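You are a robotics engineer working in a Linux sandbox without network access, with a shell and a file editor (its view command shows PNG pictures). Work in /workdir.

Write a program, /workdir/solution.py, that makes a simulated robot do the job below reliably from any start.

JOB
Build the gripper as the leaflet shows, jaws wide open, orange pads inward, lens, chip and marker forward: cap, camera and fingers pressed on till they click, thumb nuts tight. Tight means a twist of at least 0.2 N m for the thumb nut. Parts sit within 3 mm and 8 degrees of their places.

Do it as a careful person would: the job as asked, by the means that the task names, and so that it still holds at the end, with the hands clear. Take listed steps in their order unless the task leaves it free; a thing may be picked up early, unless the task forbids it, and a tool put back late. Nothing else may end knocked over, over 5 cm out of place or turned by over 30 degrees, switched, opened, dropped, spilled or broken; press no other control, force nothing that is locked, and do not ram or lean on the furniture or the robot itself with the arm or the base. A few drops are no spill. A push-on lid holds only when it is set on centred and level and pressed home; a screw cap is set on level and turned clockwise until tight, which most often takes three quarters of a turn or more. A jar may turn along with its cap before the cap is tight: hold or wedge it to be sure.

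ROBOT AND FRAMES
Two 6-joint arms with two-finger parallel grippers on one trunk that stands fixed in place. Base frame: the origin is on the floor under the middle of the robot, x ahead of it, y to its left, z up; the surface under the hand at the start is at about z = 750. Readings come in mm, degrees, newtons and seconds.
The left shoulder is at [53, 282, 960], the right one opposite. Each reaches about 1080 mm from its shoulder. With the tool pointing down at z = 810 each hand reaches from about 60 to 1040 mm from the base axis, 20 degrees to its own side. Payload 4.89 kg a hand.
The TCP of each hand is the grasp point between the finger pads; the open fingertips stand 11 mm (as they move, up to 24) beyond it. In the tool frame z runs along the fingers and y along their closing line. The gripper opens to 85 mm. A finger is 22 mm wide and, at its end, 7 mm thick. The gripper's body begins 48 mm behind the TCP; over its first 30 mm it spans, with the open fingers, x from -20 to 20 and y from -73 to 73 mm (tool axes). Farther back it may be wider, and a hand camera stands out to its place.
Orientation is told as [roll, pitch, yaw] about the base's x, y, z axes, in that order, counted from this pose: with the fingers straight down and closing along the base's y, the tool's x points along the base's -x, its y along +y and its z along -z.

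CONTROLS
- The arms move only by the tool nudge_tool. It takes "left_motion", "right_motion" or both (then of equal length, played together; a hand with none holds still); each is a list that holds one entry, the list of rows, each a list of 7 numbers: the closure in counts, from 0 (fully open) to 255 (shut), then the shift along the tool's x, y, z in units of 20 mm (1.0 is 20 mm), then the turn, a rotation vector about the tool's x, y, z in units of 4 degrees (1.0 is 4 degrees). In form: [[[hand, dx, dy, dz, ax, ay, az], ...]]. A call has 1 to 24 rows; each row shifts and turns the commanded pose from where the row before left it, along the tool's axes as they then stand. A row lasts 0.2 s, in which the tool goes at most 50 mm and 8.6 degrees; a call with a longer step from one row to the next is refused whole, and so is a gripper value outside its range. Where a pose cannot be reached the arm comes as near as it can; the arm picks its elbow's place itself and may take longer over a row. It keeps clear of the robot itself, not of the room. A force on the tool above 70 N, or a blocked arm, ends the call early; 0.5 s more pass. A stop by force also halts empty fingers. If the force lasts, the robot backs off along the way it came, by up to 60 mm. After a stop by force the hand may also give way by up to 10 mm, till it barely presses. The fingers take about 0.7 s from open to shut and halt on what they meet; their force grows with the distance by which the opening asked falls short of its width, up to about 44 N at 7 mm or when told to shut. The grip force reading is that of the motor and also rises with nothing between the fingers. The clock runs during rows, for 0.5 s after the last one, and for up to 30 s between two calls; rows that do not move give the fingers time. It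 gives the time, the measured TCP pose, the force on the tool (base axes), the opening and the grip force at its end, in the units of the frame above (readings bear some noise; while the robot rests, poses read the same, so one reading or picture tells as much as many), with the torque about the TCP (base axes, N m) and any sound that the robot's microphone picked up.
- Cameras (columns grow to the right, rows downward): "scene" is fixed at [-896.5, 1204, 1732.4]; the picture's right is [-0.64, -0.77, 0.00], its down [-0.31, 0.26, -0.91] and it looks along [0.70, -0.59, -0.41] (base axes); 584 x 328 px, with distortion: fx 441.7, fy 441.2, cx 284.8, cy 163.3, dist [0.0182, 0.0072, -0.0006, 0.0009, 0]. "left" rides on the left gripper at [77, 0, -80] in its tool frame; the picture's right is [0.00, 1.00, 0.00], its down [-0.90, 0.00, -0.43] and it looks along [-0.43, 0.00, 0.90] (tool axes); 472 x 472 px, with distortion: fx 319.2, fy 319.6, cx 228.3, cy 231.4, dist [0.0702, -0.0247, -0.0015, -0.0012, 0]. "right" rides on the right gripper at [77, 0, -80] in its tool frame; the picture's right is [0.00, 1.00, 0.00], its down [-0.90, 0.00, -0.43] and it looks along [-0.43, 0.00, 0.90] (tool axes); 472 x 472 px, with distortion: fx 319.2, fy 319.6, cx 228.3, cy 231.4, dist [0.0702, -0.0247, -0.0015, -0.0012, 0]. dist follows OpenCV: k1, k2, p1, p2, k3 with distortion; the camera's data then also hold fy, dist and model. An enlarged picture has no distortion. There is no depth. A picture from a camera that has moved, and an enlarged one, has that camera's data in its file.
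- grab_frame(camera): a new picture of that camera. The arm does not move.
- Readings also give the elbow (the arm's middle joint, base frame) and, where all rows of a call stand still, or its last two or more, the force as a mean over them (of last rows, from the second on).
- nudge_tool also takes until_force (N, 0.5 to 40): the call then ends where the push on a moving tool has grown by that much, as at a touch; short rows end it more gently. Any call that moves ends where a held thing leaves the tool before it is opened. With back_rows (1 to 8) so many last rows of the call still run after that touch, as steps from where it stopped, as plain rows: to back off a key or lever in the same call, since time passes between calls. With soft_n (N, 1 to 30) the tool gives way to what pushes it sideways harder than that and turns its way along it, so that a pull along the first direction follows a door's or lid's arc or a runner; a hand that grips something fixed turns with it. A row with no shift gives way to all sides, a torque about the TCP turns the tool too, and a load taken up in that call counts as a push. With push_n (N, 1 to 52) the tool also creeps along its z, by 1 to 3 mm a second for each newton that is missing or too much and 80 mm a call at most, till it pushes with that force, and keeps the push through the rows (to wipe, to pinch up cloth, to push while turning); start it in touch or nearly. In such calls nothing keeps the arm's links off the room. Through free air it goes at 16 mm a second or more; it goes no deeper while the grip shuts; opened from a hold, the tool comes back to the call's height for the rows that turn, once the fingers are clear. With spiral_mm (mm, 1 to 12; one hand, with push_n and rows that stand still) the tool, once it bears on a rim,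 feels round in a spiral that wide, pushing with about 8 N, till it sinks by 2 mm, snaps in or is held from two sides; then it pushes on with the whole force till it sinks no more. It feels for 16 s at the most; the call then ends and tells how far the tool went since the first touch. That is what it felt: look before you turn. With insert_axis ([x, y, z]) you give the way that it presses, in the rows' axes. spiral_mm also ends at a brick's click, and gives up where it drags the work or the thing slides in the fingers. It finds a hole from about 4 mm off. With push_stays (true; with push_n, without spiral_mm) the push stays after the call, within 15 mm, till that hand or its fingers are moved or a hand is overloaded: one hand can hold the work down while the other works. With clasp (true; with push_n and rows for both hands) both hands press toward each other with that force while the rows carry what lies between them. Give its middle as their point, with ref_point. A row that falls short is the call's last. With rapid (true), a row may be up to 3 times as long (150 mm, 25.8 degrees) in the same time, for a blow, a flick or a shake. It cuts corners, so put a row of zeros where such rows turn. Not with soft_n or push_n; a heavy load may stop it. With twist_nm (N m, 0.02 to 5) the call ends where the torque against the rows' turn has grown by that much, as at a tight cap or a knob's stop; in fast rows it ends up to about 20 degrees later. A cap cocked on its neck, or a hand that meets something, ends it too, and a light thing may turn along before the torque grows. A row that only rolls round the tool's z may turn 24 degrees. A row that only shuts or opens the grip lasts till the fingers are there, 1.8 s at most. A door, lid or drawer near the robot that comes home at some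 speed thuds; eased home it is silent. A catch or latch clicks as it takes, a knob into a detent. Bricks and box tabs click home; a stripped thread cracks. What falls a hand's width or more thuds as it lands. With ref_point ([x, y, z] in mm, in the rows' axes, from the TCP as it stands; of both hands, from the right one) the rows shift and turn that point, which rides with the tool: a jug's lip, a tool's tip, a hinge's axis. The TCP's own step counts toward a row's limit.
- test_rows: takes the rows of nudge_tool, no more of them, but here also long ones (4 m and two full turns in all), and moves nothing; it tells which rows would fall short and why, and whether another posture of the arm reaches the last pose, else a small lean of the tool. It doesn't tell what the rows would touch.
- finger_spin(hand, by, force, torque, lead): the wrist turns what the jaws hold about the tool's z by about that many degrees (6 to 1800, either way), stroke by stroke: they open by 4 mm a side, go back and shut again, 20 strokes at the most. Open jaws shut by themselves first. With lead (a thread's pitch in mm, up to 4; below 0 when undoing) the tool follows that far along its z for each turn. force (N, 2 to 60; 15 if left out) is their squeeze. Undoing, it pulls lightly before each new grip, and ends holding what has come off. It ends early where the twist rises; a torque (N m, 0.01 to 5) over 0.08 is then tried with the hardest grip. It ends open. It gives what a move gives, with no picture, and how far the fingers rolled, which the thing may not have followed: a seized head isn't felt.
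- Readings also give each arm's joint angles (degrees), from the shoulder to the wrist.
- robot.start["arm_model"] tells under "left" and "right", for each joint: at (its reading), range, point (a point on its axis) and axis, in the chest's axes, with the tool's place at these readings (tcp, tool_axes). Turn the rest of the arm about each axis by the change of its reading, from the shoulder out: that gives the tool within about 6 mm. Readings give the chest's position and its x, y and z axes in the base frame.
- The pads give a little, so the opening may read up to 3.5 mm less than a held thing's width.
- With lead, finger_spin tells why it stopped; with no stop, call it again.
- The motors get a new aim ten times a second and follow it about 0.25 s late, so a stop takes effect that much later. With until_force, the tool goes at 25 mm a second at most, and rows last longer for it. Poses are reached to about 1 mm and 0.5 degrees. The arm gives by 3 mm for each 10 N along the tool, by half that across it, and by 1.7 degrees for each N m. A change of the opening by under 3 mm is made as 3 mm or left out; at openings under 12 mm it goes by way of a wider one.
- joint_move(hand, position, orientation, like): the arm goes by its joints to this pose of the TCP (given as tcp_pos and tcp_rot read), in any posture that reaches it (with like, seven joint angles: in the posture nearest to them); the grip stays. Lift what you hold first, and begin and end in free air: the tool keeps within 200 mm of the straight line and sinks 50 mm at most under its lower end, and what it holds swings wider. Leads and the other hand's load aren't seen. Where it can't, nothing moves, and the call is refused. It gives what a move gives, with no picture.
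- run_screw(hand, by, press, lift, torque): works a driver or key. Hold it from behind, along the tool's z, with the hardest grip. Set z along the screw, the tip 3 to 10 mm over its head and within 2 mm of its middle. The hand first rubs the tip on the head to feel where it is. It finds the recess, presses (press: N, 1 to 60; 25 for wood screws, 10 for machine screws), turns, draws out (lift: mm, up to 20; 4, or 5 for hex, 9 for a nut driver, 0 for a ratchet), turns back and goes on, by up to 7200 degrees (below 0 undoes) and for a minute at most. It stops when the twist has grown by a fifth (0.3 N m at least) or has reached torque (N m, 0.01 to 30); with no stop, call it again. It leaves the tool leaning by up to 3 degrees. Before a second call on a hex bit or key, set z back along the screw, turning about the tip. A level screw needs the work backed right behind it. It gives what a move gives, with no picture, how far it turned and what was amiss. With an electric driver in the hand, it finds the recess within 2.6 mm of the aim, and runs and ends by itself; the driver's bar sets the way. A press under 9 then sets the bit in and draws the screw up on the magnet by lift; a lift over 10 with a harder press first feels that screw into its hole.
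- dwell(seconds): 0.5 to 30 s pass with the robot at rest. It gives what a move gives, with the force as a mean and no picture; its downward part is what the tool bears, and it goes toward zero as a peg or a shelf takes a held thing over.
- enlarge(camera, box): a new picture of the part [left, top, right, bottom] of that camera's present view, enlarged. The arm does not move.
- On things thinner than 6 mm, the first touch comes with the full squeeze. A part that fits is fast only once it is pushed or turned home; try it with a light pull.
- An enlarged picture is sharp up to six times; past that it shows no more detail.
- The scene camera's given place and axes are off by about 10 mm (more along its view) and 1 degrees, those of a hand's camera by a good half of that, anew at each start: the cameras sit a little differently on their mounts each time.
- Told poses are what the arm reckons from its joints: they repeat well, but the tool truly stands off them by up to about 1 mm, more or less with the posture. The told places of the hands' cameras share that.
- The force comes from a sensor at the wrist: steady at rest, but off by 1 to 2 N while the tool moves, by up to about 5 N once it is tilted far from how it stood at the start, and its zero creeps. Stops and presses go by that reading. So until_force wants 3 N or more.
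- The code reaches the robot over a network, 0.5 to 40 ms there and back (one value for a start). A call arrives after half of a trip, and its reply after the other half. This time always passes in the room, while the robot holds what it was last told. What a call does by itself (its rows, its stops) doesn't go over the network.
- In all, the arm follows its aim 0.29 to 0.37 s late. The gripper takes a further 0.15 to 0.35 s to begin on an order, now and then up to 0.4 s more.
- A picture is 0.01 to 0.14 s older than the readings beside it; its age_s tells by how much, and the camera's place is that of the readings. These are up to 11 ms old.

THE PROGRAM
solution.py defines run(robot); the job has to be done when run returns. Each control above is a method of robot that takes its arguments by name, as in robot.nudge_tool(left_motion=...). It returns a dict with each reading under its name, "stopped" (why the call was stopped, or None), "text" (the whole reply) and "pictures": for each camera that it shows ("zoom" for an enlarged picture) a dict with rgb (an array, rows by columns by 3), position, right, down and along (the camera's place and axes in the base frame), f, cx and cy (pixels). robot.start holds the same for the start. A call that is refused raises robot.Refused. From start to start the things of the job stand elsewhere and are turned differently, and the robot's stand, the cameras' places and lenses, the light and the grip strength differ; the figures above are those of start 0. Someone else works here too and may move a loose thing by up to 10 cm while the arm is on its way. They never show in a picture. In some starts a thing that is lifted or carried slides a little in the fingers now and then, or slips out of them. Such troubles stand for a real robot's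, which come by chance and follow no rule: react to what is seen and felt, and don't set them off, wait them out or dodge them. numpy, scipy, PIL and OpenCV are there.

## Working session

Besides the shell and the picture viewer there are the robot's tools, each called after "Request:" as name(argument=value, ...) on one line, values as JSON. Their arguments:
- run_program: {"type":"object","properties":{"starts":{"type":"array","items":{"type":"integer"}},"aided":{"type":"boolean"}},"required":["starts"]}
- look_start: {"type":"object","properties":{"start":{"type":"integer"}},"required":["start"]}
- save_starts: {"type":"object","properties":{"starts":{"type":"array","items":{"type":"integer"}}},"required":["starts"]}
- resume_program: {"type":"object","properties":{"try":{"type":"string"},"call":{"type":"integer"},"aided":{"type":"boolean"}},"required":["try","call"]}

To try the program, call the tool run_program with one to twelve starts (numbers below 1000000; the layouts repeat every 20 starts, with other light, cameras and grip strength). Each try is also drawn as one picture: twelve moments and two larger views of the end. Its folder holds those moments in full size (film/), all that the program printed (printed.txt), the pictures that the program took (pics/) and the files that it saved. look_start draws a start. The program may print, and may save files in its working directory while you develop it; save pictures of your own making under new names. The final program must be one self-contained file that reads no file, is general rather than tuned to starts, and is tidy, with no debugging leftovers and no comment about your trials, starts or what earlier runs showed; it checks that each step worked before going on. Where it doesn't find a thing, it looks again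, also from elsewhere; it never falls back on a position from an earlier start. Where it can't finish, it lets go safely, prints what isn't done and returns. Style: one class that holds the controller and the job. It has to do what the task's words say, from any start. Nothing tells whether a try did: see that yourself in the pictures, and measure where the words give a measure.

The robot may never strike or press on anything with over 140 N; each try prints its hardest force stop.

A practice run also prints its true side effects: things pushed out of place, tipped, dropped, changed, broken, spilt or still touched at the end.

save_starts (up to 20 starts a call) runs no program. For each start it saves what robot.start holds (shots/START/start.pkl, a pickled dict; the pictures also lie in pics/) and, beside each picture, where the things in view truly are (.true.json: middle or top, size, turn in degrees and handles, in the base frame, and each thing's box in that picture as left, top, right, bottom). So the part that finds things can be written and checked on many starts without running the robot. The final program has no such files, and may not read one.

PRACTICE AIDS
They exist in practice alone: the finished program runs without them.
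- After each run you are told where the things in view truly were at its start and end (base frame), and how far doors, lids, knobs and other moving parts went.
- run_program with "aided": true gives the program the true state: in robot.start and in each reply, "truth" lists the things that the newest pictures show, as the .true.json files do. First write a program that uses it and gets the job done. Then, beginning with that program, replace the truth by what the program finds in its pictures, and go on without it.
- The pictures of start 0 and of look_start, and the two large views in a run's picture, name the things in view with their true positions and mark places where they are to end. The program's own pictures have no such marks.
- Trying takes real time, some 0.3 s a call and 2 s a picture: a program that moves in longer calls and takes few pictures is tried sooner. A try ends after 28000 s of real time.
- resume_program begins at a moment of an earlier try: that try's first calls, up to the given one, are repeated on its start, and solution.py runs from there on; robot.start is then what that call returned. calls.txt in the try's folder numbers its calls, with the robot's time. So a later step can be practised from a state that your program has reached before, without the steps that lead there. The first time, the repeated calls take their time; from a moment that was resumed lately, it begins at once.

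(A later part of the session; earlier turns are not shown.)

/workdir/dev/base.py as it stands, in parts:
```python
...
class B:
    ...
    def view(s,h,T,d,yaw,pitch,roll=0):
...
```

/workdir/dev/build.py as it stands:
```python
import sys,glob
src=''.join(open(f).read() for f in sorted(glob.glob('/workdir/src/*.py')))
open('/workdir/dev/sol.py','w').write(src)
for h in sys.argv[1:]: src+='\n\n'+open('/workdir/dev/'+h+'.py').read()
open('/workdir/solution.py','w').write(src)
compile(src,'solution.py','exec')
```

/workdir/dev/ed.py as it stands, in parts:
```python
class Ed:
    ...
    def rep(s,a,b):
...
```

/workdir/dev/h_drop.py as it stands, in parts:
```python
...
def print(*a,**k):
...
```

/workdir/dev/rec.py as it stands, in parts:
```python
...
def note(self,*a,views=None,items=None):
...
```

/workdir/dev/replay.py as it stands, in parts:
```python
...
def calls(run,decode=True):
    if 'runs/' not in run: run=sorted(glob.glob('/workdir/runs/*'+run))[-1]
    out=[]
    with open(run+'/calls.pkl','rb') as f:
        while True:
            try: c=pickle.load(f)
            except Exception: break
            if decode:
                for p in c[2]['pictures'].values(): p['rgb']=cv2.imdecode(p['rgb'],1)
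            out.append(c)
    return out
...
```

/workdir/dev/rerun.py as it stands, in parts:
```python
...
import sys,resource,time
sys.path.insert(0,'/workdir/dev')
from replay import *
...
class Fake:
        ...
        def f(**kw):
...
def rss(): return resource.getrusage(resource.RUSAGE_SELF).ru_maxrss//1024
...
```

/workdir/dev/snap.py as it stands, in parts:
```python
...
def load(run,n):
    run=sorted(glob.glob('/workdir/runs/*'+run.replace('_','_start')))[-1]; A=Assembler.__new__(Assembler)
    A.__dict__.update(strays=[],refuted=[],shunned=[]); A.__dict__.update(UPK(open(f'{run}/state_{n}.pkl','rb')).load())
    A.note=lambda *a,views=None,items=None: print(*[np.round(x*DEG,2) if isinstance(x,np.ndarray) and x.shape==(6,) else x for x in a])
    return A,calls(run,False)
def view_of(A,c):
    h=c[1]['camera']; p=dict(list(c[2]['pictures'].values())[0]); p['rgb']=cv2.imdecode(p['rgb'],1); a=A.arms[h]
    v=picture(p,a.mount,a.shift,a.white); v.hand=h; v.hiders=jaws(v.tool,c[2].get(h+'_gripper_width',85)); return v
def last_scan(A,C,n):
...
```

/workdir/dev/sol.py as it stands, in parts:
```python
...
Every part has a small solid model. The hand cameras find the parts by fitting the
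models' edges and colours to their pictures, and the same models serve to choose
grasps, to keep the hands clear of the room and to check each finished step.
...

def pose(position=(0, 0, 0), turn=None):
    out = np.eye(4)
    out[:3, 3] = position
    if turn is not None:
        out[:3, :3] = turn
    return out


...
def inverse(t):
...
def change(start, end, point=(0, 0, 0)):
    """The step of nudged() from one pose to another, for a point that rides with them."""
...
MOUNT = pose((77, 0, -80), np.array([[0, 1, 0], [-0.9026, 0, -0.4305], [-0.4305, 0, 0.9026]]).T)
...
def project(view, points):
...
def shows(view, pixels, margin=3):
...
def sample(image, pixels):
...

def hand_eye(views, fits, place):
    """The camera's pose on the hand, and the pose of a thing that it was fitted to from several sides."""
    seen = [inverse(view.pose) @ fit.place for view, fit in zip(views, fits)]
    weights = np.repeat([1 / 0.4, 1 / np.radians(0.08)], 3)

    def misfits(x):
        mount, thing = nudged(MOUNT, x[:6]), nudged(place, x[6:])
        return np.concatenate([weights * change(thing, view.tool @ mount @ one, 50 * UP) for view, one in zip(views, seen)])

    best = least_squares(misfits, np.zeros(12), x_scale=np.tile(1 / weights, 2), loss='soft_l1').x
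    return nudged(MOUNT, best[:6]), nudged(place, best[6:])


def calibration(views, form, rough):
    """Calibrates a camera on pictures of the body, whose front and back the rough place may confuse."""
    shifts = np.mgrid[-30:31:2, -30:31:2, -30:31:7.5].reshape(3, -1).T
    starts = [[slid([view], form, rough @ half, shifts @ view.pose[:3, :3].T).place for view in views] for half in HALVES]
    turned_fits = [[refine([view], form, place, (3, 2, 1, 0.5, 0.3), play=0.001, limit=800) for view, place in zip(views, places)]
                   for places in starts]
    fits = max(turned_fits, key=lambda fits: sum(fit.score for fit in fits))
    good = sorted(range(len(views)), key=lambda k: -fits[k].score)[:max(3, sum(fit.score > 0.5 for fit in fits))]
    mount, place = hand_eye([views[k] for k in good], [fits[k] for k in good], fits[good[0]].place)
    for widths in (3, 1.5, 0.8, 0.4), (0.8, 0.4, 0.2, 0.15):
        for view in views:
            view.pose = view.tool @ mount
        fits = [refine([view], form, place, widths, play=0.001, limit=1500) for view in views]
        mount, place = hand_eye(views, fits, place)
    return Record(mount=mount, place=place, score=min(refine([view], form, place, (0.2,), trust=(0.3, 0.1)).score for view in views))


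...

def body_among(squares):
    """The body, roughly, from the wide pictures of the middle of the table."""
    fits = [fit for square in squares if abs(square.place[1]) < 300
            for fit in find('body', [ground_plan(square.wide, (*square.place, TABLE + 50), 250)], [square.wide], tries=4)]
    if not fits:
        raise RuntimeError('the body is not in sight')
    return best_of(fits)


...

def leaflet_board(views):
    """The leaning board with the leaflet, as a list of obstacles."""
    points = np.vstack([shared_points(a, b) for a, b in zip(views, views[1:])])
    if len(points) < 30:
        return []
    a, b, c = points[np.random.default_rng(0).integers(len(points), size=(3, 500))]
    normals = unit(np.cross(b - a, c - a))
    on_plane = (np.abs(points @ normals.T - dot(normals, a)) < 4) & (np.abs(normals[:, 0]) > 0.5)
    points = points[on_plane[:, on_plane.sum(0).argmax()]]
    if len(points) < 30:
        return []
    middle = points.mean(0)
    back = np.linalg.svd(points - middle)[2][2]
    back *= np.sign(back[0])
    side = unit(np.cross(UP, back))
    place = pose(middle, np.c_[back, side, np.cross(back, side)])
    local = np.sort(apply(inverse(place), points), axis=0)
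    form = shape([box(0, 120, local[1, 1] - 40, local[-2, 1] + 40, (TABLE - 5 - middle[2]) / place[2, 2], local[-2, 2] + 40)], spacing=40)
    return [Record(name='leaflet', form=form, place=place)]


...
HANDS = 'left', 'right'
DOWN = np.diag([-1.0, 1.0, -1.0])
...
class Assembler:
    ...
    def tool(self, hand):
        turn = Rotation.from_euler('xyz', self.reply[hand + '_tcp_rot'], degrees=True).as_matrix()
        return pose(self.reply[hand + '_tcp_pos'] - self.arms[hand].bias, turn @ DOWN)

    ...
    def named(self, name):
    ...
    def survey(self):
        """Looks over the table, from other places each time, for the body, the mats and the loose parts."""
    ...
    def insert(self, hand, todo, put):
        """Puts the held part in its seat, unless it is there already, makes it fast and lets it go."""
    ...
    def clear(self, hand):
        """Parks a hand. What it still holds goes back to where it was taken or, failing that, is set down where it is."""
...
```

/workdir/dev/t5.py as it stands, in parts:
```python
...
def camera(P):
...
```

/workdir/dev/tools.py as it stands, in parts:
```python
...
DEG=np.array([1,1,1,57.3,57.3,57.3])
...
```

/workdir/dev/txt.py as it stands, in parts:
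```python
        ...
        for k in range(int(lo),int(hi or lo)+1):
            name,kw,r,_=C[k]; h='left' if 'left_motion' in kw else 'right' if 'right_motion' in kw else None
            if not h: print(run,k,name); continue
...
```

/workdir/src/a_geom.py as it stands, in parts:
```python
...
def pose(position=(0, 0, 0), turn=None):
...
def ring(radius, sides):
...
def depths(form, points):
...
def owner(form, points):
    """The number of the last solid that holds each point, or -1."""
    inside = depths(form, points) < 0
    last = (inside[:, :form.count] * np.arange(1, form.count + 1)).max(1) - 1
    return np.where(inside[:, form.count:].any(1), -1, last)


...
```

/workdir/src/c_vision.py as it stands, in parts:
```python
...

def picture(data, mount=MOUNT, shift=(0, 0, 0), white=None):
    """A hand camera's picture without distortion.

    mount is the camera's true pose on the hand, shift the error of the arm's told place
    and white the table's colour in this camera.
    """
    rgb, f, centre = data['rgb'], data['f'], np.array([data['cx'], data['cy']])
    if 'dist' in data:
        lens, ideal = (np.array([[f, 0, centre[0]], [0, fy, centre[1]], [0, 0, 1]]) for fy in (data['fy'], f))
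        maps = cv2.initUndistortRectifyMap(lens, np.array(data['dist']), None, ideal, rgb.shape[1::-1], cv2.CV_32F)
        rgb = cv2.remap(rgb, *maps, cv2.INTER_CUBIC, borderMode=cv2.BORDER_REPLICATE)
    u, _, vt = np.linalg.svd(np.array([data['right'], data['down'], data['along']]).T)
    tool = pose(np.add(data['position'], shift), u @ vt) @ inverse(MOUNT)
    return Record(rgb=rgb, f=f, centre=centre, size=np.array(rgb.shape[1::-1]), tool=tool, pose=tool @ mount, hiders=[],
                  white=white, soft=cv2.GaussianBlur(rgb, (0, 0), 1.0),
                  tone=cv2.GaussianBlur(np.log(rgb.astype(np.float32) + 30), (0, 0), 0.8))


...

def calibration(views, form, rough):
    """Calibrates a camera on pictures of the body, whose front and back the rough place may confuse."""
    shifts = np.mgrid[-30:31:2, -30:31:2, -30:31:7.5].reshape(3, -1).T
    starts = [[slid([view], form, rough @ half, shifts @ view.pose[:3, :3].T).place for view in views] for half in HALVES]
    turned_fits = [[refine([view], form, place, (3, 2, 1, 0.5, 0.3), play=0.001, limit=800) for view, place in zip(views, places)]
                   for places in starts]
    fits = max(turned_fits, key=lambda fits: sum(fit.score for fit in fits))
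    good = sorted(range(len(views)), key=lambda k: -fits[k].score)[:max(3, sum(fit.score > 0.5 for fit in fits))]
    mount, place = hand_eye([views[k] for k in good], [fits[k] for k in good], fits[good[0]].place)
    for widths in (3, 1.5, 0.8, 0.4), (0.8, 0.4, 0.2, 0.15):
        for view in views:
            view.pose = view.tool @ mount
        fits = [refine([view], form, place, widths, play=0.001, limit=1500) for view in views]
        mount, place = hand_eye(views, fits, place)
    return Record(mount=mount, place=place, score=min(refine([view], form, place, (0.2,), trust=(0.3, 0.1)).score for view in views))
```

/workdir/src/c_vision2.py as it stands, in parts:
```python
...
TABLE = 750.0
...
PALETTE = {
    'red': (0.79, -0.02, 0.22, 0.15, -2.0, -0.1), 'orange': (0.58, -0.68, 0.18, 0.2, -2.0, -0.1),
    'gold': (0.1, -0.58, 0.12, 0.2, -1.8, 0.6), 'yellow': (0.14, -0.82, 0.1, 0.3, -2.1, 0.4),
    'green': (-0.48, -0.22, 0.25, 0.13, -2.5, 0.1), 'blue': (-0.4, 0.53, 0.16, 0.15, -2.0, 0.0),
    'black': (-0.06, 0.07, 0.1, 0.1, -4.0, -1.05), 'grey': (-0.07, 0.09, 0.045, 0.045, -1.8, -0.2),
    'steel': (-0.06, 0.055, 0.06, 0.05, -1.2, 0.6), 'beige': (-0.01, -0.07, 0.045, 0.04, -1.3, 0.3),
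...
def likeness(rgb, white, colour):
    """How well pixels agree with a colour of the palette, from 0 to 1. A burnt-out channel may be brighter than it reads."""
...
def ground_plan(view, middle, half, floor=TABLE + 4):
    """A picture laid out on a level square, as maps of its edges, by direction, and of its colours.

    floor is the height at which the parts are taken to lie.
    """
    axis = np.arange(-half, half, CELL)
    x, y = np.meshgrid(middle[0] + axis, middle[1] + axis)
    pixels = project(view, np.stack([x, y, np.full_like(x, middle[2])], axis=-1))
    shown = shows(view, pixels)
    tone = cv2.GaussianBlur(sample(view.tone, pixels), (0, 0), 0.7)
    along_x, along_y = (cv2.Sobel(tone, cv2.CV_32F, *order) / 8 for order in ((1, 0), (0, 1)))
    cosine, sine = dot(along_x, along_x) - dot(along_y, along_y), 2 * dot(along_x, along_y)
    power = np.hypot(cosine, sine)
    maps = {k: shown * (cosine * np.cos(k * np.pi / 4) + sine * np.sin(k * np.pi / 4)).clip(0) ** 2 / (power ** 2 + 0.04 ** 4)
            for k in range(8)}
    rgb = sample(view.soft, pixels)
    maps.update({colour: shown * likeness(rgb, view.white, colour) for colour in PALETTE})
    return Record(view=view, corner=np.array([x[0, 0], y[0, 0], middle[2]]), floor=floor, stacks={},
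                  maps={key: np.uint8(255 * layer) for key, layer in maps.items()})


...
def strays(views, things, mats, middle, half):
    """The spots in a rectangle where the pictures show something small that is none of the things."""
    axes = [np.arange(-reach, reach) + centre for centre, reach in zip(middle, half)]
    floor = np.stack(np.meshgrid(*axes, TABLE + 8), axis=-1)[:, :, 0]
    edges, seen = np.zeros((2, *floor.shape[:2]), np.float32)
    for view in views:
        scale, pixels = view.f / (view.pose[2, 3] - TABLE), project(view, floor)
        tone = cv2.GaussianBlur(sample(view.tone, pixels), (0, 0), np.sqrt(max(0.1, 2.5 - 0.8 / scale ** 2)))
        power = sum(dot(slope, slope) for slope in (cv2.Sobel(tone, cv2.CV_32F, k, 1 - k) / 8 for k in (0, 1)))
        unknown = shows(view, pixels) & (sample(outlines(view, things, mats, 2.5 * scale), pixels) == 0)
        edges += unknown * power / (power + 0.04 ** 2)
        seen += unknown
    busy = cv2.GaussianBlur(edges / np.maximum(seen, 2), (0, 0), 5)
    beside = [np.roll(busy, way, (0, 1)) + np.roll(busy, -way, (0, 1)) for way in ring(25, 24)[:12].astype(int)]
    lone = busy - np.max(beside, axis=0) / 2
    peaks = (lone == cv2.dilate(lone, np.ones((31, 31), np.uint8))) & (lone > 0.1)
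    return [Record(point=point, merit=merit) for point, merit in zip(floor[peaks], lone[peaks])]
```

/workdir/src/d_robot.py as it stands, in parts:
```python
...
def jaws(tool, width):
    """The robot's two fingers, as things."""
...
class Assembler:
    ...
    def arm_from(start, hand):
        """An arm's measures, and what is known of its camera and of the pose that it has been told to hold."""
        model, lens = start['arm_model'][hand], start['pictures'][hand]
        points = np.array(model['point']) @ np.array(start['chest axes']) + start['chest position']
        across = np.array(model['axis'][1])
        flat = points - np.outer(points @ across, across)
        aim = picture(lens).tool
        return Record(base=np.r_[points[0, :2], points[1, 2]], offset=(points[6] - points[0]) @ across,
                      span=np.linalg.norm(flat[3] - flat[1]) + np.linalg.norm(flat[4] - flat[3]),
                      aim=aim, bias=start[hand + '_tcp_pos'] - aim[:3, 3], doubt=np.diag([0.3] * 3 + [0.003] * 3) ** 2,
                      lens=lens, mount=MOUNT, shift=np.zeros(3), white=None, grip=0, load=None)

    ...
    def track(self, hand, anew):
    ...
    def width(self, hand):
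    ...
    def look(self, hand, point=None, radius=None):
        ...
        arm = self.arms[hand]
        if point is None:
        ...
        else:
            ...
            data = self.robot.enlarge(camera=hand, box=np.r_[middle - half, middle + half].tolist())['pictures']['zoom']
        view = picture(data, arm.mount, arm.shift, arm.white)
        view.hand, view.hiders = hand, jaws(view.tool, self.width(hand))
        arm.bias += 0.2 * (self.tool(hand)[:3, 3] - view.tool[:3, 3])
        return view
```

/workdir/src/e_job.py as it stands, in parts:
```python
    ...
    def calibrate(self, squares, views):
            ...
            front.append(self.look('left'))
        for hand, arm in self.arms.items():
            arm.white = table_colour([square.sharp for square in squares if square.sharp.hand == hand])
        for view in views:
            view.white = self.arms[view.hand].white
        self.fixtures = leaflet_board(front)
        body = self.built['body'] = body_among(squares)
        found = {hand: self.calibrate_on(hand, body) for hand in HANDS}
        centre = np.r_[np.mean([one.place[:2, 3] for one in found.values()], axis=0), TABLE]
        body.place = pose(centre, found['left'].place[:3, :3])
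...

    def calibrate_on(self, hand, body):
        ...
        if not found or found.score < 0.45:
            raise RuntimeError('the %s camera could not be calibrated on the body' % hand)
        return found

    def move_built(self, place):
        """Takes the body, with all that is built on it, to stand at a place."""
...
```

```bash
cd /workdir; cat > dev/k1.py <<'E'
from rerun import *
import faulthandler; faulthandler.dump_traceback_later(200,exit=True)
resource.setrlimit(resource.RLIMIT_AS,(6<<30,6<<30))
C=calls(sys.argv[1].replace('_','_start'),False); print(len(C),rss())
A=Assembler(Fake(C))
import sol
def wrap(f,name):
    def g(*a,**k):
        t=time.time(); r=f(*a,**k); print(name,rss(),'%.1f'%(time.time()-t),getattr(r,'score',None),flush=True); return r
    return g
for n in 'calibration','hand_eye','body_among','leaflet_board': setattr(sol,n,wrap(getattr(sol,n),n))
A.clear('left'); A.clear('right'); A.survey()
E
python3 dev/build.py rec h_steps; timeout 400 python3 dev/k1.py 018_223 2>&1 | tail -30
```

```text
68 104
leaflet_board 263 0.2 None
body_among 458 3.4 None
hand_eye 458 0.1 None
hand_eye 458 0.1 None
hand_eye 458 0.1 None
calibration 458 4.5 0.7472868612051217
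hand_eye 458 0.0 None
hand_eye 458 0.1 None
hand_eye 458 0.1 None
calibration 458 4.5 0.7042439201958209
leaflet_board 458 0.2 None
67 stock cov61 fin69 cov59 cam62 fin63 car58 rac51 rac50 tip63 nut68 tip52 nut58 mot44 til44 cap53 rol53 rol52 pin37 | [(419, -374, 0.3), (487, -348, 0.31), (664, -157, 0.3), (489, 64, 0.32), (676, 304, 0.31), (603, 355, 0.35), (550, 363, 0.38)]
```

```bash
free -m; cat /sys/fs/cgroup/memory.max /sys/fs/cgroup/memory.peak /sys/fs/cgroup/memory.events 2>&1; cat /sys/fs/cgroup/memory/memory.limit_in_bytes /sys/fs/cgroup/memory/memory.max_usage_in_bytes /sys/fs/cgroup/memory/memory.oom_control 2>&1; dmesg 2>&1 | tail -5; cd /workdir; grep -h END runs/018*/log.txt runs/017*/log.txt; nproc
```

```text
               total        used        free      shared  buff/cache   available
Mem:            3984         332        3435          13         461        3652
Swap:              0           0           0
cat: /sys/fs/cgroup/memory.max: No such file or directory
cat: /sys/fs/cgroup/memory.peak: No such file or directory
cat: /sys/fs/cgroup/memory.events: No such file or directory
9223372036854771712
4013232128
oom_kill_disable 0
under_oom 0
oom_kill 0
bash: line 196: dmesg: command not found
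END 1004.4
END 1602.5
END 1236.2
END 1270.4
END 1810.7
END 2028.2
END 2174.2
END 679.5
END 2152.1
END 2285.7
END 1478.4
END 3771.9 rss 450
END 4013.2 rss 455
END 2841.2 rss 445
END 3543.6 rss 439
END 3834.4 rss 439
END 3778.9 rss 447
END 4235.9 rss 445
END 3882.9 rss 447
END 1150.0 rss 452
END 3840.5 rss 445
END 4054.7 rss 444
END 1917.1 rss 445
2
```

```bash
cd /workdir; cat > /tmp/e.py <<'E'
import sys; sys.path.insert(0,'dev')
from ed import Ed
a=Ed('src/a_geom.py')
a.rep("""    inside = depths(form, points) < 0
""","""    inside = np.vstack([depths(form, some) < 0 for some in np.array_split(points, 1 + len(points) // 2000)])
""")
v=Ed('src/c_vision2.py')
v.rep("""    pixels = project(view, np.stack([x, y, np.full_like(x, middle[2])], axis=-1))
    shown = shows(view, pixels)
""","""    pixels = np.float32([project(view, np.c_[xs, ys, np.full_like(xs, middle[2])]) for xs, ys in zip(x, y)])
    full = np.uint8(255) * shows(view, pixels)
""")
v.rep("""    maps = {k: shown * (cosine * np.cos(k * np.pi / 4) + sine * np.sin(k * np.pi / 4)).clip(0) ** 2 / (power ** 2 + 0.04 ** 4)
            for k in range(8)}
    rgb = sample(view.soft, pixels)
    maps.update({colour: shown * likeness(rgb, view.white, colour) for colour in PALETTE})
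    return Record(view=view, corner=np.array([x[0, 0], y[0, 0], middle[2]]), floor=floor, stacks={},
                  maps={key: np.uint8(255 * layer) for key, layer in maps.items()})
""","""    maps = {k: np.uint8(full * (cosine * a + sine * b).clip(0) ** 2 / (power ** 2 + 0.04 ** 4)) for k, (a, b) in enumerate(ring(1, 8))}
    rgb = sample(view.soft, pixels)
    maps.update({colour: np.uint8(full * likeness(rgb, view.white, colour)) for colour in PALETTE})
    return Record(view=view, corner=np.array([x[0, 0], y[0, 0], middle[2]]), floor=floor, maps=maps, stacks={})
""")
v.rep("""        scale, pixels = view.f / (view.pose[2, 3] - TABLE), project(view, floor)
""","""        scale, pixels = view.f / (view.pose[2, 3] - TABLE), np.float32([project(view, row) for row in floor])
""")
E
cat dev/ed.py; python3 /tmp/e.py; python3 dev/build.py rec h_steps; timeout 500 python3 dev/k2.py 018_223 2>&1 | tail -40; cat runs/018_start232/log.txt | cut -c1-200 | head -70
```

```text
class Ed:
    def __init__(s,p): s.p='/workdir/'+p; s.s=open(s.p).read()
    def rep(s,a,b):
        assert s.s.count(a)==1,(s.s.count(a),a)
        s.s=s.s.replace(a,b); s.save()
    def fn(s,name,text):
        """replace a whole function or method"""
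        import re
        m=re.search(r'^( *)def %s\('%name,s.s,re.M); ind=m.group(1); a=m.start()
        e=re.compile(r'\n+(?= {0,%d}\S)'%len(ind)).search(s.s,m.end())
        b=e.start() if e else len(s.s)
        s.s=s.s[:a]+text.strip('\n')+(s.s[b:] if e else '\n'); s.save()
    def save(s): open(s.p,'w').write(s.s)
68 104
ground_plan  base 93 peak +65 kept +9 rss 254 283
shape  base 104 peak +18 kept +1 rss 255 283
guesses body base 105 peak +42 kept +1 rss 265 283
slid  base 120 peak +21 kept +0 rss 271 287
refine  base 120 peak +13 kept +0 rss 271 287
refine  base 120 peak +24 kept +0 rss 253 287
ground_plan  base 84 peak +114 kept +16 rss 302 328
guesses tile base 171 peak +56 kept +1 rss 303 382
guesses roller base 197 peak +75 kept +0 rss 328 412
strays  base 197 peak +130 kept +0 rss 342 466
67 stock cov61 fin69 cov59 cam62 fin63 car58 rac51 rac50 tip63 nut68 tip52 nut58 mot44 til44 cap53 rol53 rol52 pin37 | [(419, -374, 0.3), (487, -348, 0.31), (664, -157, 0.3), (489, 64, 0.32), (676, 304, 0.31), (603, 355, 0.35), (550, 363, 0.38)]
342 466 (18578593, 326648154)
===== motor 0 0 cpu 0
67/89 stock cov71 cov67 cam66 rac57 fin58 tip69 fin57 rac47 cap65 rol69 rol68 nut60 nut59 mot42 car41 tip46 pin44 | [(725, -263, 0.44) (677, -11, 0.31) (757, 282, 0.32) (779, 360, 0.35) (607, 457, 0.3
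@67
75/131 inspect motor 0.42 0.57 [621.65 492.   780.48] 0.54 floor -0.22 #1
75/131 plan left True cost 0.00 0.04 2.95 tilt 0.00 0.19 w 42 53 
77/138 pregrasp 0.62 [ 0.31 -0.28 -0.11 -0.12 0.14 -0.12] #2
81/144   grip 42.00 42 30.20 [-0.70 -0.10 0.10] [-0.11 0.43 0.21 -0.07 0.21 0.19] 
LAYOUT 12
85/152   base 0.70 [-0.18 0.1  0.34 -0.02 -0.02 -0. ] #3
85/152   load 0.70 [ 0.52 -0.08 0.53 0.06 0.05 0.09] #4
85/152   correct [ 2.55 3.36 0.64 -0.01 0.04 0.25] 
87/154   base 0.70 [-0.  -0.19 0.27 -0.01 -0.02 0. ] #5
87/154   load 0.72 [-0.15 -0.03 0.23 0.03 0.06 0.05] #6
87/154   correct [ 2.64 3.51 0.44 -0.09 0.  0.31] 
89/155   base 0.69 [ 0.  0.03 0.03 0.  -0.02 -0. ] #7
89/155   load 0.73 [-0.1  0.01 0.14 0.01 0.04 0.05] #8
89/155   correct [ 2.66 3.65 0.21 -0.13 -0.02 0.35] 
91/158   down 22.67 True [1.10 0.00 -0.20] 
   STOP nudge_tool stopped in row 3 (left hand): it sank and bears again, or is held from two sides; the commanded pose is now the measured one
92/163   spiral [ 0.78 0.85 -1.43 0.28 0.15 -0.67] stopped in row 3 (left hand): it sank and bears again, or is held from two sides; the commanded pose is now the measured one None [-0.60 -0.10 0.80] 
100/171   base 0.70 [ 0.16 0.19 0.17 -0.01 -0.04 -0.05] #9
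100/171 CHECK motor 0.56 [ 0.03 0.57 -0.75 -0.35 0.41 -0.84] #10
===== front roller 100 170.8 cpu 46
@100
107/178 inspect roller 0.69 0.63 [793.27 461.33 764.88] 3.22 floor 0.25 #11
107/178 plan left True cost 1.44 0.01 0.00 tilt 3.22 0.14 w 15.80 26.80 
109/187 pregrasp 0.51 [-0.16 -0.02 0.04 0.21 0.05 0.06] #12
113/193   grip 7.50 15.80 0.00 [0.30 -0.10 0.80] [ 0.96 0.57 0.83 0.05 0.16 -0.1 ] 
114/194 TROUBLE RuntimeError('the fingers missed the roller') 
115/196   clear left None [792.68 462.45 787.46] 
150/235 body again [0.57] [-0.16 -0.71 -0.15 0.01 0.01 -0.06] 
150/235 stock cov73 cov69 cam68 fin64 fin60 rac56 rac55 rol70 nut61 nut61 tip54 cap63 rol66 til45 tip43 pin40 | [(792, -284, 0.31) (610, 463, 0.33)] 
@150
156/258 inspect roller 0.70 0.61 [794.61 459.24 764.39] 3.10 floor -0.23 #13
156/258 plan left True cost 1.44 0.05 0.03 tilt 3.10 0.14 w 15.80 26.80 
158/267 pregrasp 0.49 [-0.16 0.21 0.14 0.01 0.17 -0.01] #14
162/273   grip 6.70 15.80 0.00 [-0.20 -0.30 2.60] [ 0.53 2.18 0.97 0.08 0.07 -0.13] 
163/274 TROUBLE RuntimeError('the fingers missed the roller') 
164/276   clear left None [793.53 459.48 787.1 ] 
199/308 body again [0.57] [-0.37 -0.53 -0.06 0.01 0.01 0.1 ] 
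199/308 stock cov70 cov65 cam63 rac56 fin58 fin56 rac49 cap72 tip60 nut61 nut58 rol65 rol65 tip46 pin45 car30 | [(731, -284, 0.34) (787, -283, 0.33) (678, -12, 0.32) (610, 465, 0.34)] 
@199
205/332 inspect roller 0.65 0.62 [776.76 431.08 764.81] 0.62 floor 0.53 #15
205/332 plan left True cost 1.44 0.00 0.05 tilt 0.00 0.15 w 15.80 26.80 
207/342 pregrasp 0.56 [-0.1  0.08 0.05 -0.01 -0.04 0.02] #16
211/347   grip 8.10 15.80 0.00 [0.00 -0.20 1.20] [-0.44 0.37 0.65 -0.19 -0.06 0.17] 
212/348 TROUBLE RuntimeError('the fingers missed the roller') 
213/350   clear left None [776.53 431.31 787.31] 
248/381 body again [0.58] [ 0.04 0.51 -0.03 0.  0.  -0.02] 
248/381 stock cov68 cov67 cam65 rac57 fin61 fin56 car53 cap69 nut64 rac43 nut60 rol67 rol63 tip45 tip41 pin42 | [(730, -283, 0.39) (790, -148, 0.32) (609, 462, 0.32)] 
@248
254/406 inspect roller 0.67 0.62 [777.28 430.02 764.62] 1.41 floor 0.23 #17
254/406 plan left True cost 1.44 0.05 0.97 tilt 0.00 0.15 w 15.80 26.80 
256/417 pregrasp 0.53 [-0.28 0.04 0.05 0.03 0.11 0.03] #18
260/423   grip 8.40 15.80 0.40 [-0.90 -0.30 2.20] [ 0.97 0.6  0.8 -0.14 -0.  0.08] 
261/424 TROUBLE RuntimeError('the fingers missed the roller') 
262/426   clear left None [777.3  430.27 787.19] 
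GIVEUP front roller
===== rear roller 266 434.4 cpu 130
299/464 body again [0.56] [ 0.11 -0.11 -0.05 0.  0.01 0.04] 
299/464 stock cov71 cov68 cam67 rac58 fin57 fin57 rac53 cap66 tip56 nut62 nut61 rol68 rol66 tip46 pin44 car35 til29 | [(728, -284, 0.32) (790, -283, 0.32) (762, 285, 0.3) (610, 464, 0.34)] 
@299
305/491 inspect roller 0.68 0.59 [794.02 459.68 764.9 ] 2.40 floor 0.37 #19
305/491 plan left True cost 1.44 0.10 0.00 tilt 0.00 0.16 w 15.80 26.80 
307/501 pregrasp 0.48 [ 0.17 0.01 0.08 0.04 0.19 -0.05] #20
311/506   grip 8.10 15.80 0.00 [0.20 -1.20 2.20] [ 0.42 0.36 0.58 0.18 -0.1  0.14] 
312/508 TROUBLE RuntimeError('the fingers missed the roller') 
313/509   clear left None [794.3  459.78 787.41] 
348/541 body again [0.55] [ 0.21 -0.13 -0.05 0.01 0.02 -0.05] 
348/541 stock cov75 cov71 cam66 fin64 rac55 fin58 rac47 tip57 nut63 rol70 cap64 rol67 nut56 car40 tip45 pin45 | [(604, -370, 0.3) (726, -284, 0.39) (701, -188, 0.31) (677, -11, 0.33) (610, 463, 0.33)]
```

```bash
cd /workdir; cat dev/h_drop.py; cd dev; python3 txt.py 018_232:83-90 | cut -c1-400;  python3 txt.py 018_232:107-114 | cut -c1-400
```

```text
POS={0: [601, -92], 1: [584, 59], 2: [590, -78], 3: [510, -10], 4: [692, -110], 5: [536, -42], 6: [564, 32], 7: [669, -22], 8: [561, -116], 9: [667, -30], 10: [699, 93], 11: [607, -28], 12: [704, 57], 13: [555, -35], 14: [474, -80], 15: [592, -40], 16: [598, 18], 17: [492, -55], 18: [475, -102], 19: [614, -65]}
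FIRST={0:0,1:0,3:2,4:3,5:5,6:6,9:8,10:9,12:11,14:12,16:12,19:13}
DROPPED=set()
_lower=Assembler.lower_in
def first_of(self):
    if not hasattr(self,'layout'):
        p=self.built['body'].place[:2,3]; self.layout=min(POS,key=lambda k:np.linalg.norm(p-POS[k])); log('LAYOUT',self.layout)
    return self.layout,FIRST.get(self.layout,0)
def lower_in(self,hand,todo,put):
    k,first=first_of(self); i=[t.label for t in STEPS].index(todo.label)
    if first<=i<first+6 and todo.label not in DROPPED:
        DROPPED.add(todo.label); rng=np.random.default_rng(100*k+i); arm=self.arms[hand]
        start=lifted(put.tool,todo.entry+6-todo.early); way=unit((arm.aim-start)[:3,3]*[1,1,0])
        start=pose(way*rng.uniform(0,70))@start
        self.travel(hand,next((lifted(start,up) for up in range(10,90,10) if self.free(hand,lifted(start,up),10)),lifted(start,90)))
        self.set_jaws(hand,85); arm.load.width=200; log('TESTDROP',todo.label,middle_of(self.held(hand))); raise RuntimeError('test drop')
    return _lower(self,hand,todo,put)
Assembler.lower_in=lower_in
_survey=Assembler.survey; NS=[0]
class GiveUp(Exception): pass
def survey(self):
    NS[0]+=1
    if NS[0]>3: raise GiveUp()
    _survey(self)
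Assembler.survey=survey
def run(robot):
    R=Rec(robot); A=Assembler(R); bad=0
    try:
        for i,todo in enumerate(STEPS):
            NS[0]=0
            if todo.carrier not in A.built and i: break
            try: ok=A.install(todo)
            except GiveUp: ok=False
            if not ok:
                log('GIVEUP',todo.label); print('GIVEUP',todo.label); bad+=1
                if bad>1: break
            if i>=first_of(A)[1]+5: break
        if len(A.done)==18: A.review()
        for h in HANDS: A.finish(A.clear,h)
    except Exception:
        log(traceback.format_exc()[-1500:]); print('CRASH',traceback.format_exc()[-300:])
    log('END',R.clock)
import builtins
def print(*a,**k):
    if k.get('file') or not str(a[0]).startswith('Trouble'): builtins.print(*a,**k)
018_232 83 150.9 l 18 rows g153  [703.0, 58.3, 859.0] [-0.1, 0.2, -108.3] F [0.1, -0.2, -2.0] w 42.0 30.1   left joints allow a turn about the tool's z of=[80.0, -260.0]
018_232 84 152.5 l 5 rows g153 {'until_force': 6} [703.0, 58.8, 838.8] [-0.1, 0.2, -108.3] F [0.3, -1.4, -1.1] w 42.0 30.4   left joints allow a turn about the tool's z of=[80.0, -260.0]
018_232 85 enlarge
018_232 86 153.7 l 2 rows g153 {'until_force': 8} [703.0, 58.8, 839.3] [-0.1, 0.2, -108.3] F [0.5, -1.3, -0.9] w 42.0 30.6   left joints allow a turn about the tool's z of=[80.0, -260.0]
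018_232 87 enlarge
018_232 88 154.9 l 2 rows g153 {'until_force': 8} [703.1, 58.6, 839.8] [-0.1, 0.2, -108.3] F [0.7, -1.3, -1.0] w 42.0 30.4   left joints allow a turn about the tool's z of=[80.0, -260.0]
018_232 89 enlarge
018_232 90 156.1 l 2 rows g153 {'until_force': 8} [703.1, 58.7, 840.3] [0.3, -0.1, -107.8] F [0.6, -0.6, -1.5] w 42.0 30.5   left joints allow a turn about the tool's z of=[80.0, -260.0]
018_232 107 enlarge
018_232 108 187.3 l 10 rows g0  [789.7, 466.8, 838.3] [-3.0, -0.7, 22.2] F [-0.3, 0.0, 0.1] w 85.3 0.0   left joints allow a turn about the tool's z of=[180.0, -160.0]
018_232 109 enlarge
018_232 110 188.8 l 1 rows g175  [789.8, 466.8, 838.4] [-3.0, -0.7, 22.2] F [-0.2, 0.3, 0.2] w 26.7 0.0   left joints allow a turn about the tool's z of=[180.0, -160.0]
018_232 111 189.6 l 1 rows g175  [790.4, 465.8, 819.2] [-3.0, -0.7, 22.2] F [0.2, -0.5, 0.2] w 26.7 0.1   left joints allow a turn about the tool's z of=[180.0, -160.0]
018_232 112 191.6 l 7 rows g175 {'until_force': 6} [791.3, 465.0, 793.5] [-3.0, -0.7, 22.2] F [-0.5, -0.4, 0.1] w 26.7 0.0   left joints allow a turn about the tool's z of=[180.0, -160.0]
018_232 113 193.0 l 1 rows g232  [791.5, 465.3, 794.1] [-3.0, -0.7, 22.2] F [0.3, -0.1, 0.8] w 7.5 0.0   left joints allow a turn about the tool's z of=[180.0, -160.0]
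018_232 114 194.2 l 1 rows g175  [791.4, 465.2, 793.2] [-3.0, -0.7, 22.2] F [0.1, -0.5, 0.5] w 26.4 0.0   left joints allow a turn about the tool's z of=[180.0, -160.0]
```

```bash
cd /workdir; cat > /tmp/a.py <<'E'
import sys; sys.path.insert(0,'/workdir/dev')
from snap import *
for run,n in (('018_232',67),('018_232',100),('017_212',None),('018_236',None)):
    if n is None:
        n=min(int(f.split('_')[-1][:-4]) for f in glob.glob('/workdir/runs/'+run.replace('_','_start')+'/state_*'))
    A,C=load(run,n)
    for h,a in A.arms.items(): print(run,n,h,'shift',a.shift,'bias',a.bias,'mount',change(MOUNT,a.mount)*DEG)
    print(A.built['body'].place[:3,3],[m.place[:3,3] for m in A.named('mat')])
A,C=load('018_232',67)
for k in (84,86,88,90): print(k,np.array(C[k][1]['left_motion'][0])[:,1:4]*20, C[k][2]['left_tcp_pos'])
for k in (85,87,89): print(view_of(A,C[k]).tool[:3,3])
E
python3 /tmp/a.py
```

```text
018_232 67 left shift [ 0.47  0.03 -0.22] bias [-2.29  0.98  5.78] mount [  8.05  -2.96 -19.93  -0.67  -0.1    0.11]
018_232 67 right shift [-0.47 -0.03  0.14] bias [-0.01  0.65  0.18] mount [ 3.29 -6.27 -8.92  0.22 -0.3  -0.15]
[704.86  58.9  750.  ] [array([711.88, 381.03, 749.35]), array([ 700.43, -192.1 ,  749.28])]
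018_232 100 left shift [ 0.47  0.03 -0.22] bias [-0.63  2.9   5.92] mount [  8.05  -2.96 -19.93  -0.67  -0.1    0.11]
018_232 100 right shift [-0.47 -0.03  0.14] bias [-0.01  0.65  0.18] mount [ 3.29 -6.27 -8.92  0.22 -0.3  -0.15]
[704.94  59.02 750.81] [array([711.88, 381.03, 749.35]), array([ 700.43, -192.1 ,  749.28])]
017_212 67 left shift [ 0.   -0.13 -0.77] bias [ 0.74 -0.    0.66] mount [-6.57 -1.81  8.51 -0.35  0.25  0.16]
017_212 67 right shift [-0.    0.13  0.54] bias [ 0.23  0.16 -0.27] mount [-5.66  1.77  0.58  0.09 -0.6  -0.42]
[703.97  59.42 750.  ] [array([ 698.66, -190.67,  749.61]), array([711.54, 383.02, 749.31])]
018_236 67 left shift [ 0.18  0.11 -0.11] bias [-0.1   0.6  -0.12] mount [ 4.54 -0.89  8.35  0.15 -0.16  0.22]
018_236 67 right shift [-0.18 -0.11  0.09] bias [-0.26  0.34  0.11] mount [-3.29 -4.69 -2.22  0.12 -0.34 -0.45]
[598.5   15.36 750.  ] [array([ 650.76, -290.48,  749.57]), array([639.4 , 280.81, 749.59])]
84 [[-0.    0.    5.02]
 [-0.    0.    5.02]
 [-0.    0.    5.02]
 [-0.    0.    5.02]
 [ 0.    0.    0.  ]] [703.0, 58.8, 838.8]
86 [[-0.48 -0.16 -0.83]
 [ 0.   -0.    0.  ]] [703.0, 58.8, 839.3]
88 [[ 0.02  0.1  -0.52]
 [-0.    0.    0.  ]] [703.1, 58.6, 839.8]
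90 [[ 0.26  0.05 -0.19]
 [ 0.   -0.    0.  ]] [703.1, 58.7, 840.3]
[702.12  54.99 832.66]
[702.1   54.79 833.36]
[702.1   54.79 833.76]
```

```bash
cd /workdir; cat > /tmp/a.py <<'E'
import sys; sys.path.insert(0,'/workdir/dev')
from tools import *
for run in sorted(glob.glob('/workdir/runs/01[1-8]*')):
    try: f=open(run+'/calls.pkl','rb')
    except: continue
    C=[]
    for _ in range(70):
        try: C.append(pickle.load(f))
        except Exception: break
    out=[]
    for h in HANDS:
        D=[]; last=C[0][2]
        for c in C:
            if h+'_tcp_pos' in c[2]: last=c[2]
            for k,p in c[2]['pictures'].items():
                if (k==h or k=='zoom' and c[1].get('camera')==h) and c[0]!='nudge_tool':
                    turn=Rotation.from_euler('xyz',last[h+'_tcp_rot'],degrees=True).as_matrix()@DOWN
                    cam=pose(p['position'],np.array([p['right'],p['down'],p['along']]).T)
                    D.append(change(MOUNT,inverse(pose(last[h+'_tcp_pos'],turn))@cam)*DEG)
        out.append((np.mean(D,0),np.std(D,0)[:3].max()))
    if max(np.abs(o[0][:3]).max() for o in out)>1.2 or max(np.abs(o[0][3:]).max() for o in out)>0.2: print(run[-12:],*out)
E
python3 /tmp/a.py; python3 - <<'E'
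import json
print(open('/workdir/runs/018_start232/pics/000_left.json').read())
import pickle
c=pickle.load(open('/workdir/runs/018_start232/calls.pkl','rb'))
print({k:v for k,v in c[2].items() if k not in('pictures','arm_model')})
E
```

```text
012_start112 (array([-0.05,  0.71, -0.29, -0.03, -0.01, -0.07]), np.float64(0.6091636591762233)) (array([ 2.82, -0.53,  1.8 ,  0.04,  0.08, -0.06]), np.float64(0.29147443762026715))
017_start217 (array([-0.56, -0.21,  2.11, -0.02,  0.02, -0.01]), np.float64(0.4753746011440142)) (array([-0.34,  0.28,  0.17,  0.03,  0.02,  0.01]), np.float64(0.3498109655838327))
018_start232 (array([-2.4 ,  0.  ,  6.03,  0.03,  0.08,  0.07]), np.float64(0.5606519511916972)) (array([-0.43,  0.29,  0.26,  0.  , -0.07,  0.06]), np.float64(0.49226017867985056))
{"position": [454.2, 357.2, 1188.1], "right": [0.0011, 1.0, -0.002], "down": [0.9027, -0.0002, 0.4304], "along": [0.4304, -0.0023, -0.9027], "f": 319.2, "cx": 228.3, "cy": 231.4, "fy": 319.6, "dist": [0.0702, -0.0247, -0.0015, -0.0012, 0], "model": "radial", "age_s": 0.013}
{'stopped': None, 'text': 'clock: 0.0\nleft_tcp_pos: [528.3, 358.1, 1114.1]\nleft_tcp_rot: [0.0, 0.0, 0.0]\nleft_ft_force: [0.0, 0.0, 0.0]\nleft_moment: [0.0, 0.0, 0.0]\nleft_gripper_width: 85.3\nleft_finger_force: 0.1\nleft_joint angles: [-8.9, -5.1, 0.0, 99.1, 94.0, 90.0, -8.9]\nleft_elbow: [24.0, 407.0, 1382.9]\nright_tcp_pos: [551.0, -102.6, 1114.6]\nright_tcp_rot: [0.0, 0.0, 0.0]\nright_ft_force: [0.0, 0.0, 0.0]\nright_moment: [0.0, 0.0, 0.0]\nright_gripper_width: 85.3\nright_finger_force: 0.0\nright_joint angles: [19.6, 10.5, 0.0, 82.6, 93.1, 90.0, 19.6]\nright_elbow: [131.2, -387.1, 1378.0]\nchest position: [0.2, -0.2, 960.0]\nchest axes: [[1.0, 0.0, 0.0], [0.0, 1.0, 0.0], [0.0, 0.0, 1.0]]', 'clock': 0.0, 'left_tcp_pos':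 [528.3, 358.1, 1114.1], 'left_tcp_rot': [0.0, 0.0, 0.0], 'left_ft_force': [0.0, 0.0, 0.0], 'left_moment': [0.0, 0.0, 0.0], 'left_gripper_width': 85.3, 'left_finger_force': 0.1, 'left_joint angles': [-8.9, -5.1, 0.0, 99.1, 94.0, 90.0, -8.9], 'left_elbow': [24.0, 407.0, 1382.9], 'right_tcp_pos': [551.0, -102.6, 1114.6], 'right_tcp_rot': [0.0, 0.0, 0.0], 'right_ft_force': [0.0, 0.0, 0.0], 'right_moment': [0.0, 0.0, 0.0], 'right_gripper_width': 85.3, 'right_finger_force': 0.0, 'right_joint angles': [19.6, 10.5, 0.0, 82.6, 93.1, 90.0, 19.6], 'right_elbow': [131.2, -387.1, 1378.0], 'chest position': [0.2, -0.2, 960.0], 'chest axes': [[1.0, 0.0, 0.0], [0.0, 1.0, 0.0], [0.0, 0.0, 1.0]]}
```

```bash
cd /workdir; cat > /tmp/a.py <<'E'
import sys; sys.path.insert(0,'/workdir/dev')
from tools import *
A=[]
for run in sorted(glob.glob('/workdir/runs/01[3-8]*')):
    try: f=open(run+'/calls.pkl','rb')
    except: continue
    C=[]
    for _ in range(70):
        try: C.append(pickle.load(f))
        except Exception: break
    for h in HANDS:
        D=[];R=[]; last=C[0][2]
        for c in C[:68]:
            if h+'_tcp_pos' in c[2]: last=c[2]
            for k,p in c[2]['pictures'].items():
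                if (k=='zoom' and c[1].get('camera')==h):
                    tool=pose(p['position'],np.array([p['right'],p['down'],p['along']]).T)@inverse(MOUNT)
                    D.append(last[h+'_tcp_pos']-tool[:3,3]); R.append(np.c_[np.eye(3),tool[:3,:3]])
        D=np.concatenate(D[-6:]);R=np.vstack(R[-6:])
        M=np.vstack([R/0.25,np.diag([1/0.5]*3+[1/5]*3)]); x=np.linalg.lstsq(M,np.r_[D/0.25,np.zeros(6)],rcond=None)[0]
        A.append(x)
        if np.linalg.norm(x[3:])>0.8: print(run[-12:],h,x,np.std(R@x-D).round(2))
A=np.array(A); print(len(A)); ok=np.linalg.norm(A[:,3:],axis=1)<1.5; print(A[ok].std(0),np.abs(A[ok]).max(0))
E
python3 /tmp/a.py
```

```text
017_start216 left [ 0.57 -0.61  0.04 -1.16 -0.12 -0.27] 0.19
017_start217 left [ 0.05  0.84  0.1   1.14 -0.06 -2.02] 0.14
018_start232 left [ 0.29  0.85  0.02  2.87  0.14 -5.84] 0.16
92
[0.44 0.51 0.18 0.15 0.1  0.17] [1.1  0.97 0.46 1.16 0.25 0.43]
```

```bash
cd /workdir; cat > /tmp/e.py <<'E'
import sys; sys.path.insert(0,'dev')
from ed import Ed
v=Ed('src/c_vision.py')
v.rep('''def picture(data, mount=MOUNT, shift=(0, 0, 0), white=None):
    """A hand camera's picture without distortion.

    mount is the camera's true pose on the hand, shift the error of the arm's told place
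    and white the table's colour in this camera.
''','''def picture(data, mount=MOUNT, shift=(0, 0, 0), white=None, told=MOUNT):
    """A hand camera's picture without distortion.

    mount is the camera's true pose on the hand and told the one that its data are reckoned with,
    shift the error of the arm's told place and white the table's colour in this camera.
''')
v.rep("u @ vt) @ inverse(MOUNT)","u @ vt) @ inverse(told)")
v.rep('''def calibration(views, form, rough):''','''def reading_errors(views):
    """How the TCP's readings differ from the pictures' tool poses: by a bias in the base's axes and an offset in the tool's."""
    slopes = [np.c_[np.eye(3), view.tool[:3, :3]] for view in views] + [np.diag([0.5] * 3 + [0.05] * 3)]
    misfits = [view.reading - view.tool[:3, 3] for view in views] + [np.zeros(6)]
    bias, offset = np.split(np.linalg.lstsq(np.vstack(slopes), np.concatenate(misfits), rcond=None)[0], 2)
    return bias, offset * (np.linalg.norm(offset) > 0.5)


def calibration(views, form, rough):''')
r=Ed('src/d_robot.py')
r.rep("lens=lens, mount=MOUNT, shift","lens=lens, mount=MOUNT, told=MOUNT, shift")
r.rep("""        view = picture(data, arm.mount, arm.shift, arm.white)
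        view.hand, view.hiders = hand, jaws(view.tool, self.width(hand))
""","""        view = picture(data, arm.mount, arm.shift, arm.white, arm.told)
        view.hand, view.reading, view.hiders = hand, self.reply[hand + '_tcp_pos'], jaws(view.tool, self.width(hand))
""")
j=Ed('src/e_job.py')
j.rep("""        for hand, arm in self.arms.items():
            arm.mount, arm.shift = found[hand].mount, centre - found[hand].place[:3, 3]
            arm.bias, arm.aim = arm.bias - arm.shift, pose(arm.shift) @ arm.aim
        for view in views + front:
            view.pose = pose(self.arms[view.hand].shift) @ view.tool @ self.arms[view.hand].mount
""","""        for hand, arm in self.arms.items():
            bias, offset = found[hand].errors
            arm.shift = centre - found[hand].place[:3, 3]
            arm.mount, arm.told, arm.bias = pose(-offset) @ found[hand].mount, pose(-offset) @ MOUNT, bias - arm.shift
            self.track(hand, anew=True)
        for view in views + front:
            view.pose = pose(self.arms[view.hand].shift) @ view.tool @ found[view.hand].mount
""")
j.rep("""could not be calibrated on the body' % hand)
""","""could not be calibrated on the body' % hand)
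        found.errors = reading_errors(views)
        self.note('calibrated', hand, found.score, change(MOUNT, found.mount), *found.errors)
""")
s=Ed('dev/snap.py'); s.rep("picture(p,a.mount,a.shift,a.white)","picture(p,a.mount,a.shift,a.white,getattr(a,'told',MOUNT))")
E
python3 /tmp/e.py; python3 dev/build.py rec h_steps; timeout 400 python3 dev/k1.py 018_232 2>&1 | tail -8; grep -n "TROUBLE\|DROPPED\|TESTDROP\|GIVEUP" runs/018_start239/log.txt runs/018_start234/log.txt | cut -c1-200
```

```text
53 calibrated left 0.6572868297923109 [  8.05  -2.96 -19.93  -0.01  -0.     0.  ] [0.29 0.84 0.02] [ 2.86  0.14 -5.83]
hand_eye 328 0.1 None
hand_eye 328 0.1 None
hand_eye 328 0.1 None
calibration 328 4.7 0.747731354364194
67 calibrated right 0.747731354364194 [ 3.29 -6.27 -8.92  0.   -0.01 -0.  ] [-0.42  0.56  0.43] [0. 0. 0.]
leaflet_board 328 0.2 None
67 stock cov71 cov67 cam66 rac57 fin58 tip69 fin57 rac47 cap65 rol69 rol68 nut60 nut59 mot42 car41 tip46 pin44 | [(725, -263, 0.44), (677, -11, 0.31), (757, 282, 0.32), (779, 360, 0.35), (607, 457, 0.33)]
runs/018_start239/log.txt:187:465/767 TROUBLE RuntimeError('the nut was stopped or lost on its way: stopped in row 9 (left hand): the held thing left the tool; the commanded pose is now the measured o
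runs/018_start239/log.txt:188:466/768   clear left DROPPED nut [768.59 303.05 824.64] 
runs/018_start239/log.txt:193:507/835 TROUBLE RuntimeError('no grasp of the nut is free') 
runs/018_start239/log.txt:199:548/903 TROUBLE RuntimeError('no grasp of the nut is free') 
runs/018_start239/log.txt:205:589/978 TROUBLE RuntimeError('no grasp of the nut is free') 
runs/018_start239/log.txt:207:GIVEUP rear nut
runs/018_start239/log.txt:242:700/1171 TROUBLE RuntimeError('the right hand was stopped on its way: stopped in row 4 (right hand): the held thing left the tool; the commanded pose is now the measured 
runs/018_start239/log.txt:243:702/1174   clear right DROPPED card [ 711.25 -353.76  929.16] 
runs/018_start239/log.txt:251:751/1247 TROUBLE RuntimeError('the fingers missed the card') 
runs/018_start239/log.txt:274:843/1381 TROUBLE RuntimeError('the fingers missed the card') 
runs/018_start239/log.txt:283:893/1464 TROUBLE RuntimeError('the fingers missed the card') 
runs/018_start239/log.txt:285:GIVEUP driver card
runs/018_start234/log.txt:261:TESTDROP driver card [ 483.64 -168.48  859.19]
runs/018_start234/log.txt:262:609/1030 TROUBLE RuntimeError('test drop') 
runs/018_start234/log.txt:263:611/1033   clear right DROPPED card [ 484.8  -167.33  904.91] 
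runs/018_start234/log.txt:268:651/1091 TROUBLE RuntimeError('no grasp of the card is free') 
runs/018_start234/log.txt:274:693/1157 TROUBLE RuntimeError('no grasp of the card is free') 
runs/018_start234/log.txt:280:735/1222 TROUBLE RuntimeError('no grasp of the card is free') 
runs/018_start234/log.txt:282:GIVEUP driver card
runs/018_start234/log.txt:291:TESTDROP marker tile [ 433.76 -163.65  838.83]
runs/018_start234/log.txt:292:788/1312 TROUBLE RuntimeError('test drop') 
runs/018_start234/log.txt:293:790/1316   clear right DROPPED tile [ 433.68 -163.2   884.76] 
runs/018_start234/log.txt:320:TESTDROP left finger [ 438.55 -102.64  880.05]
runs/018_start234/log.txt:321:887/1462 TROUBLE RuntimeError('test drop') 
runs/018_start234/log.txt:322:889/1465   clear right DROPPED finger [ 442.82 -104.7   923.78] 
runs/018_start234/log.txt:368:TESTDROP right finger [522.4  -93.9  879.91]
runs/018_start234/log.txt:369:1034/1704 TROUBLE RuntimeError('test drop') 
runs/018_start234/log.txt:370:1035/1706   clear left DROPPED finger [520.55 -92.92 902.43] 
runs/018_start234/log.txt:405:TESTDROP left fingertip [433.37 -91.72 912.1 ]
runs/018_start234/log.txt:406:1143/1894 TROUBLE RuntimeError('test drop') 
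runs/018_start234/log.txt:407:1145/1898   clear right DROPPED tip [432.29 -90.79 930.53] 
runs/018_start234/log.txt:434:TESTDROP right fingertip [ 516.85 -122.84  911.03]
runs/018_start234/log.txt:435:1228/2026 TROUBLE RuntimeError('test drop') 
runs/018_start234/log.txt:436:1230/2029   clear right DROPPED tip [ 517.99 -123.61  929.81] 
```

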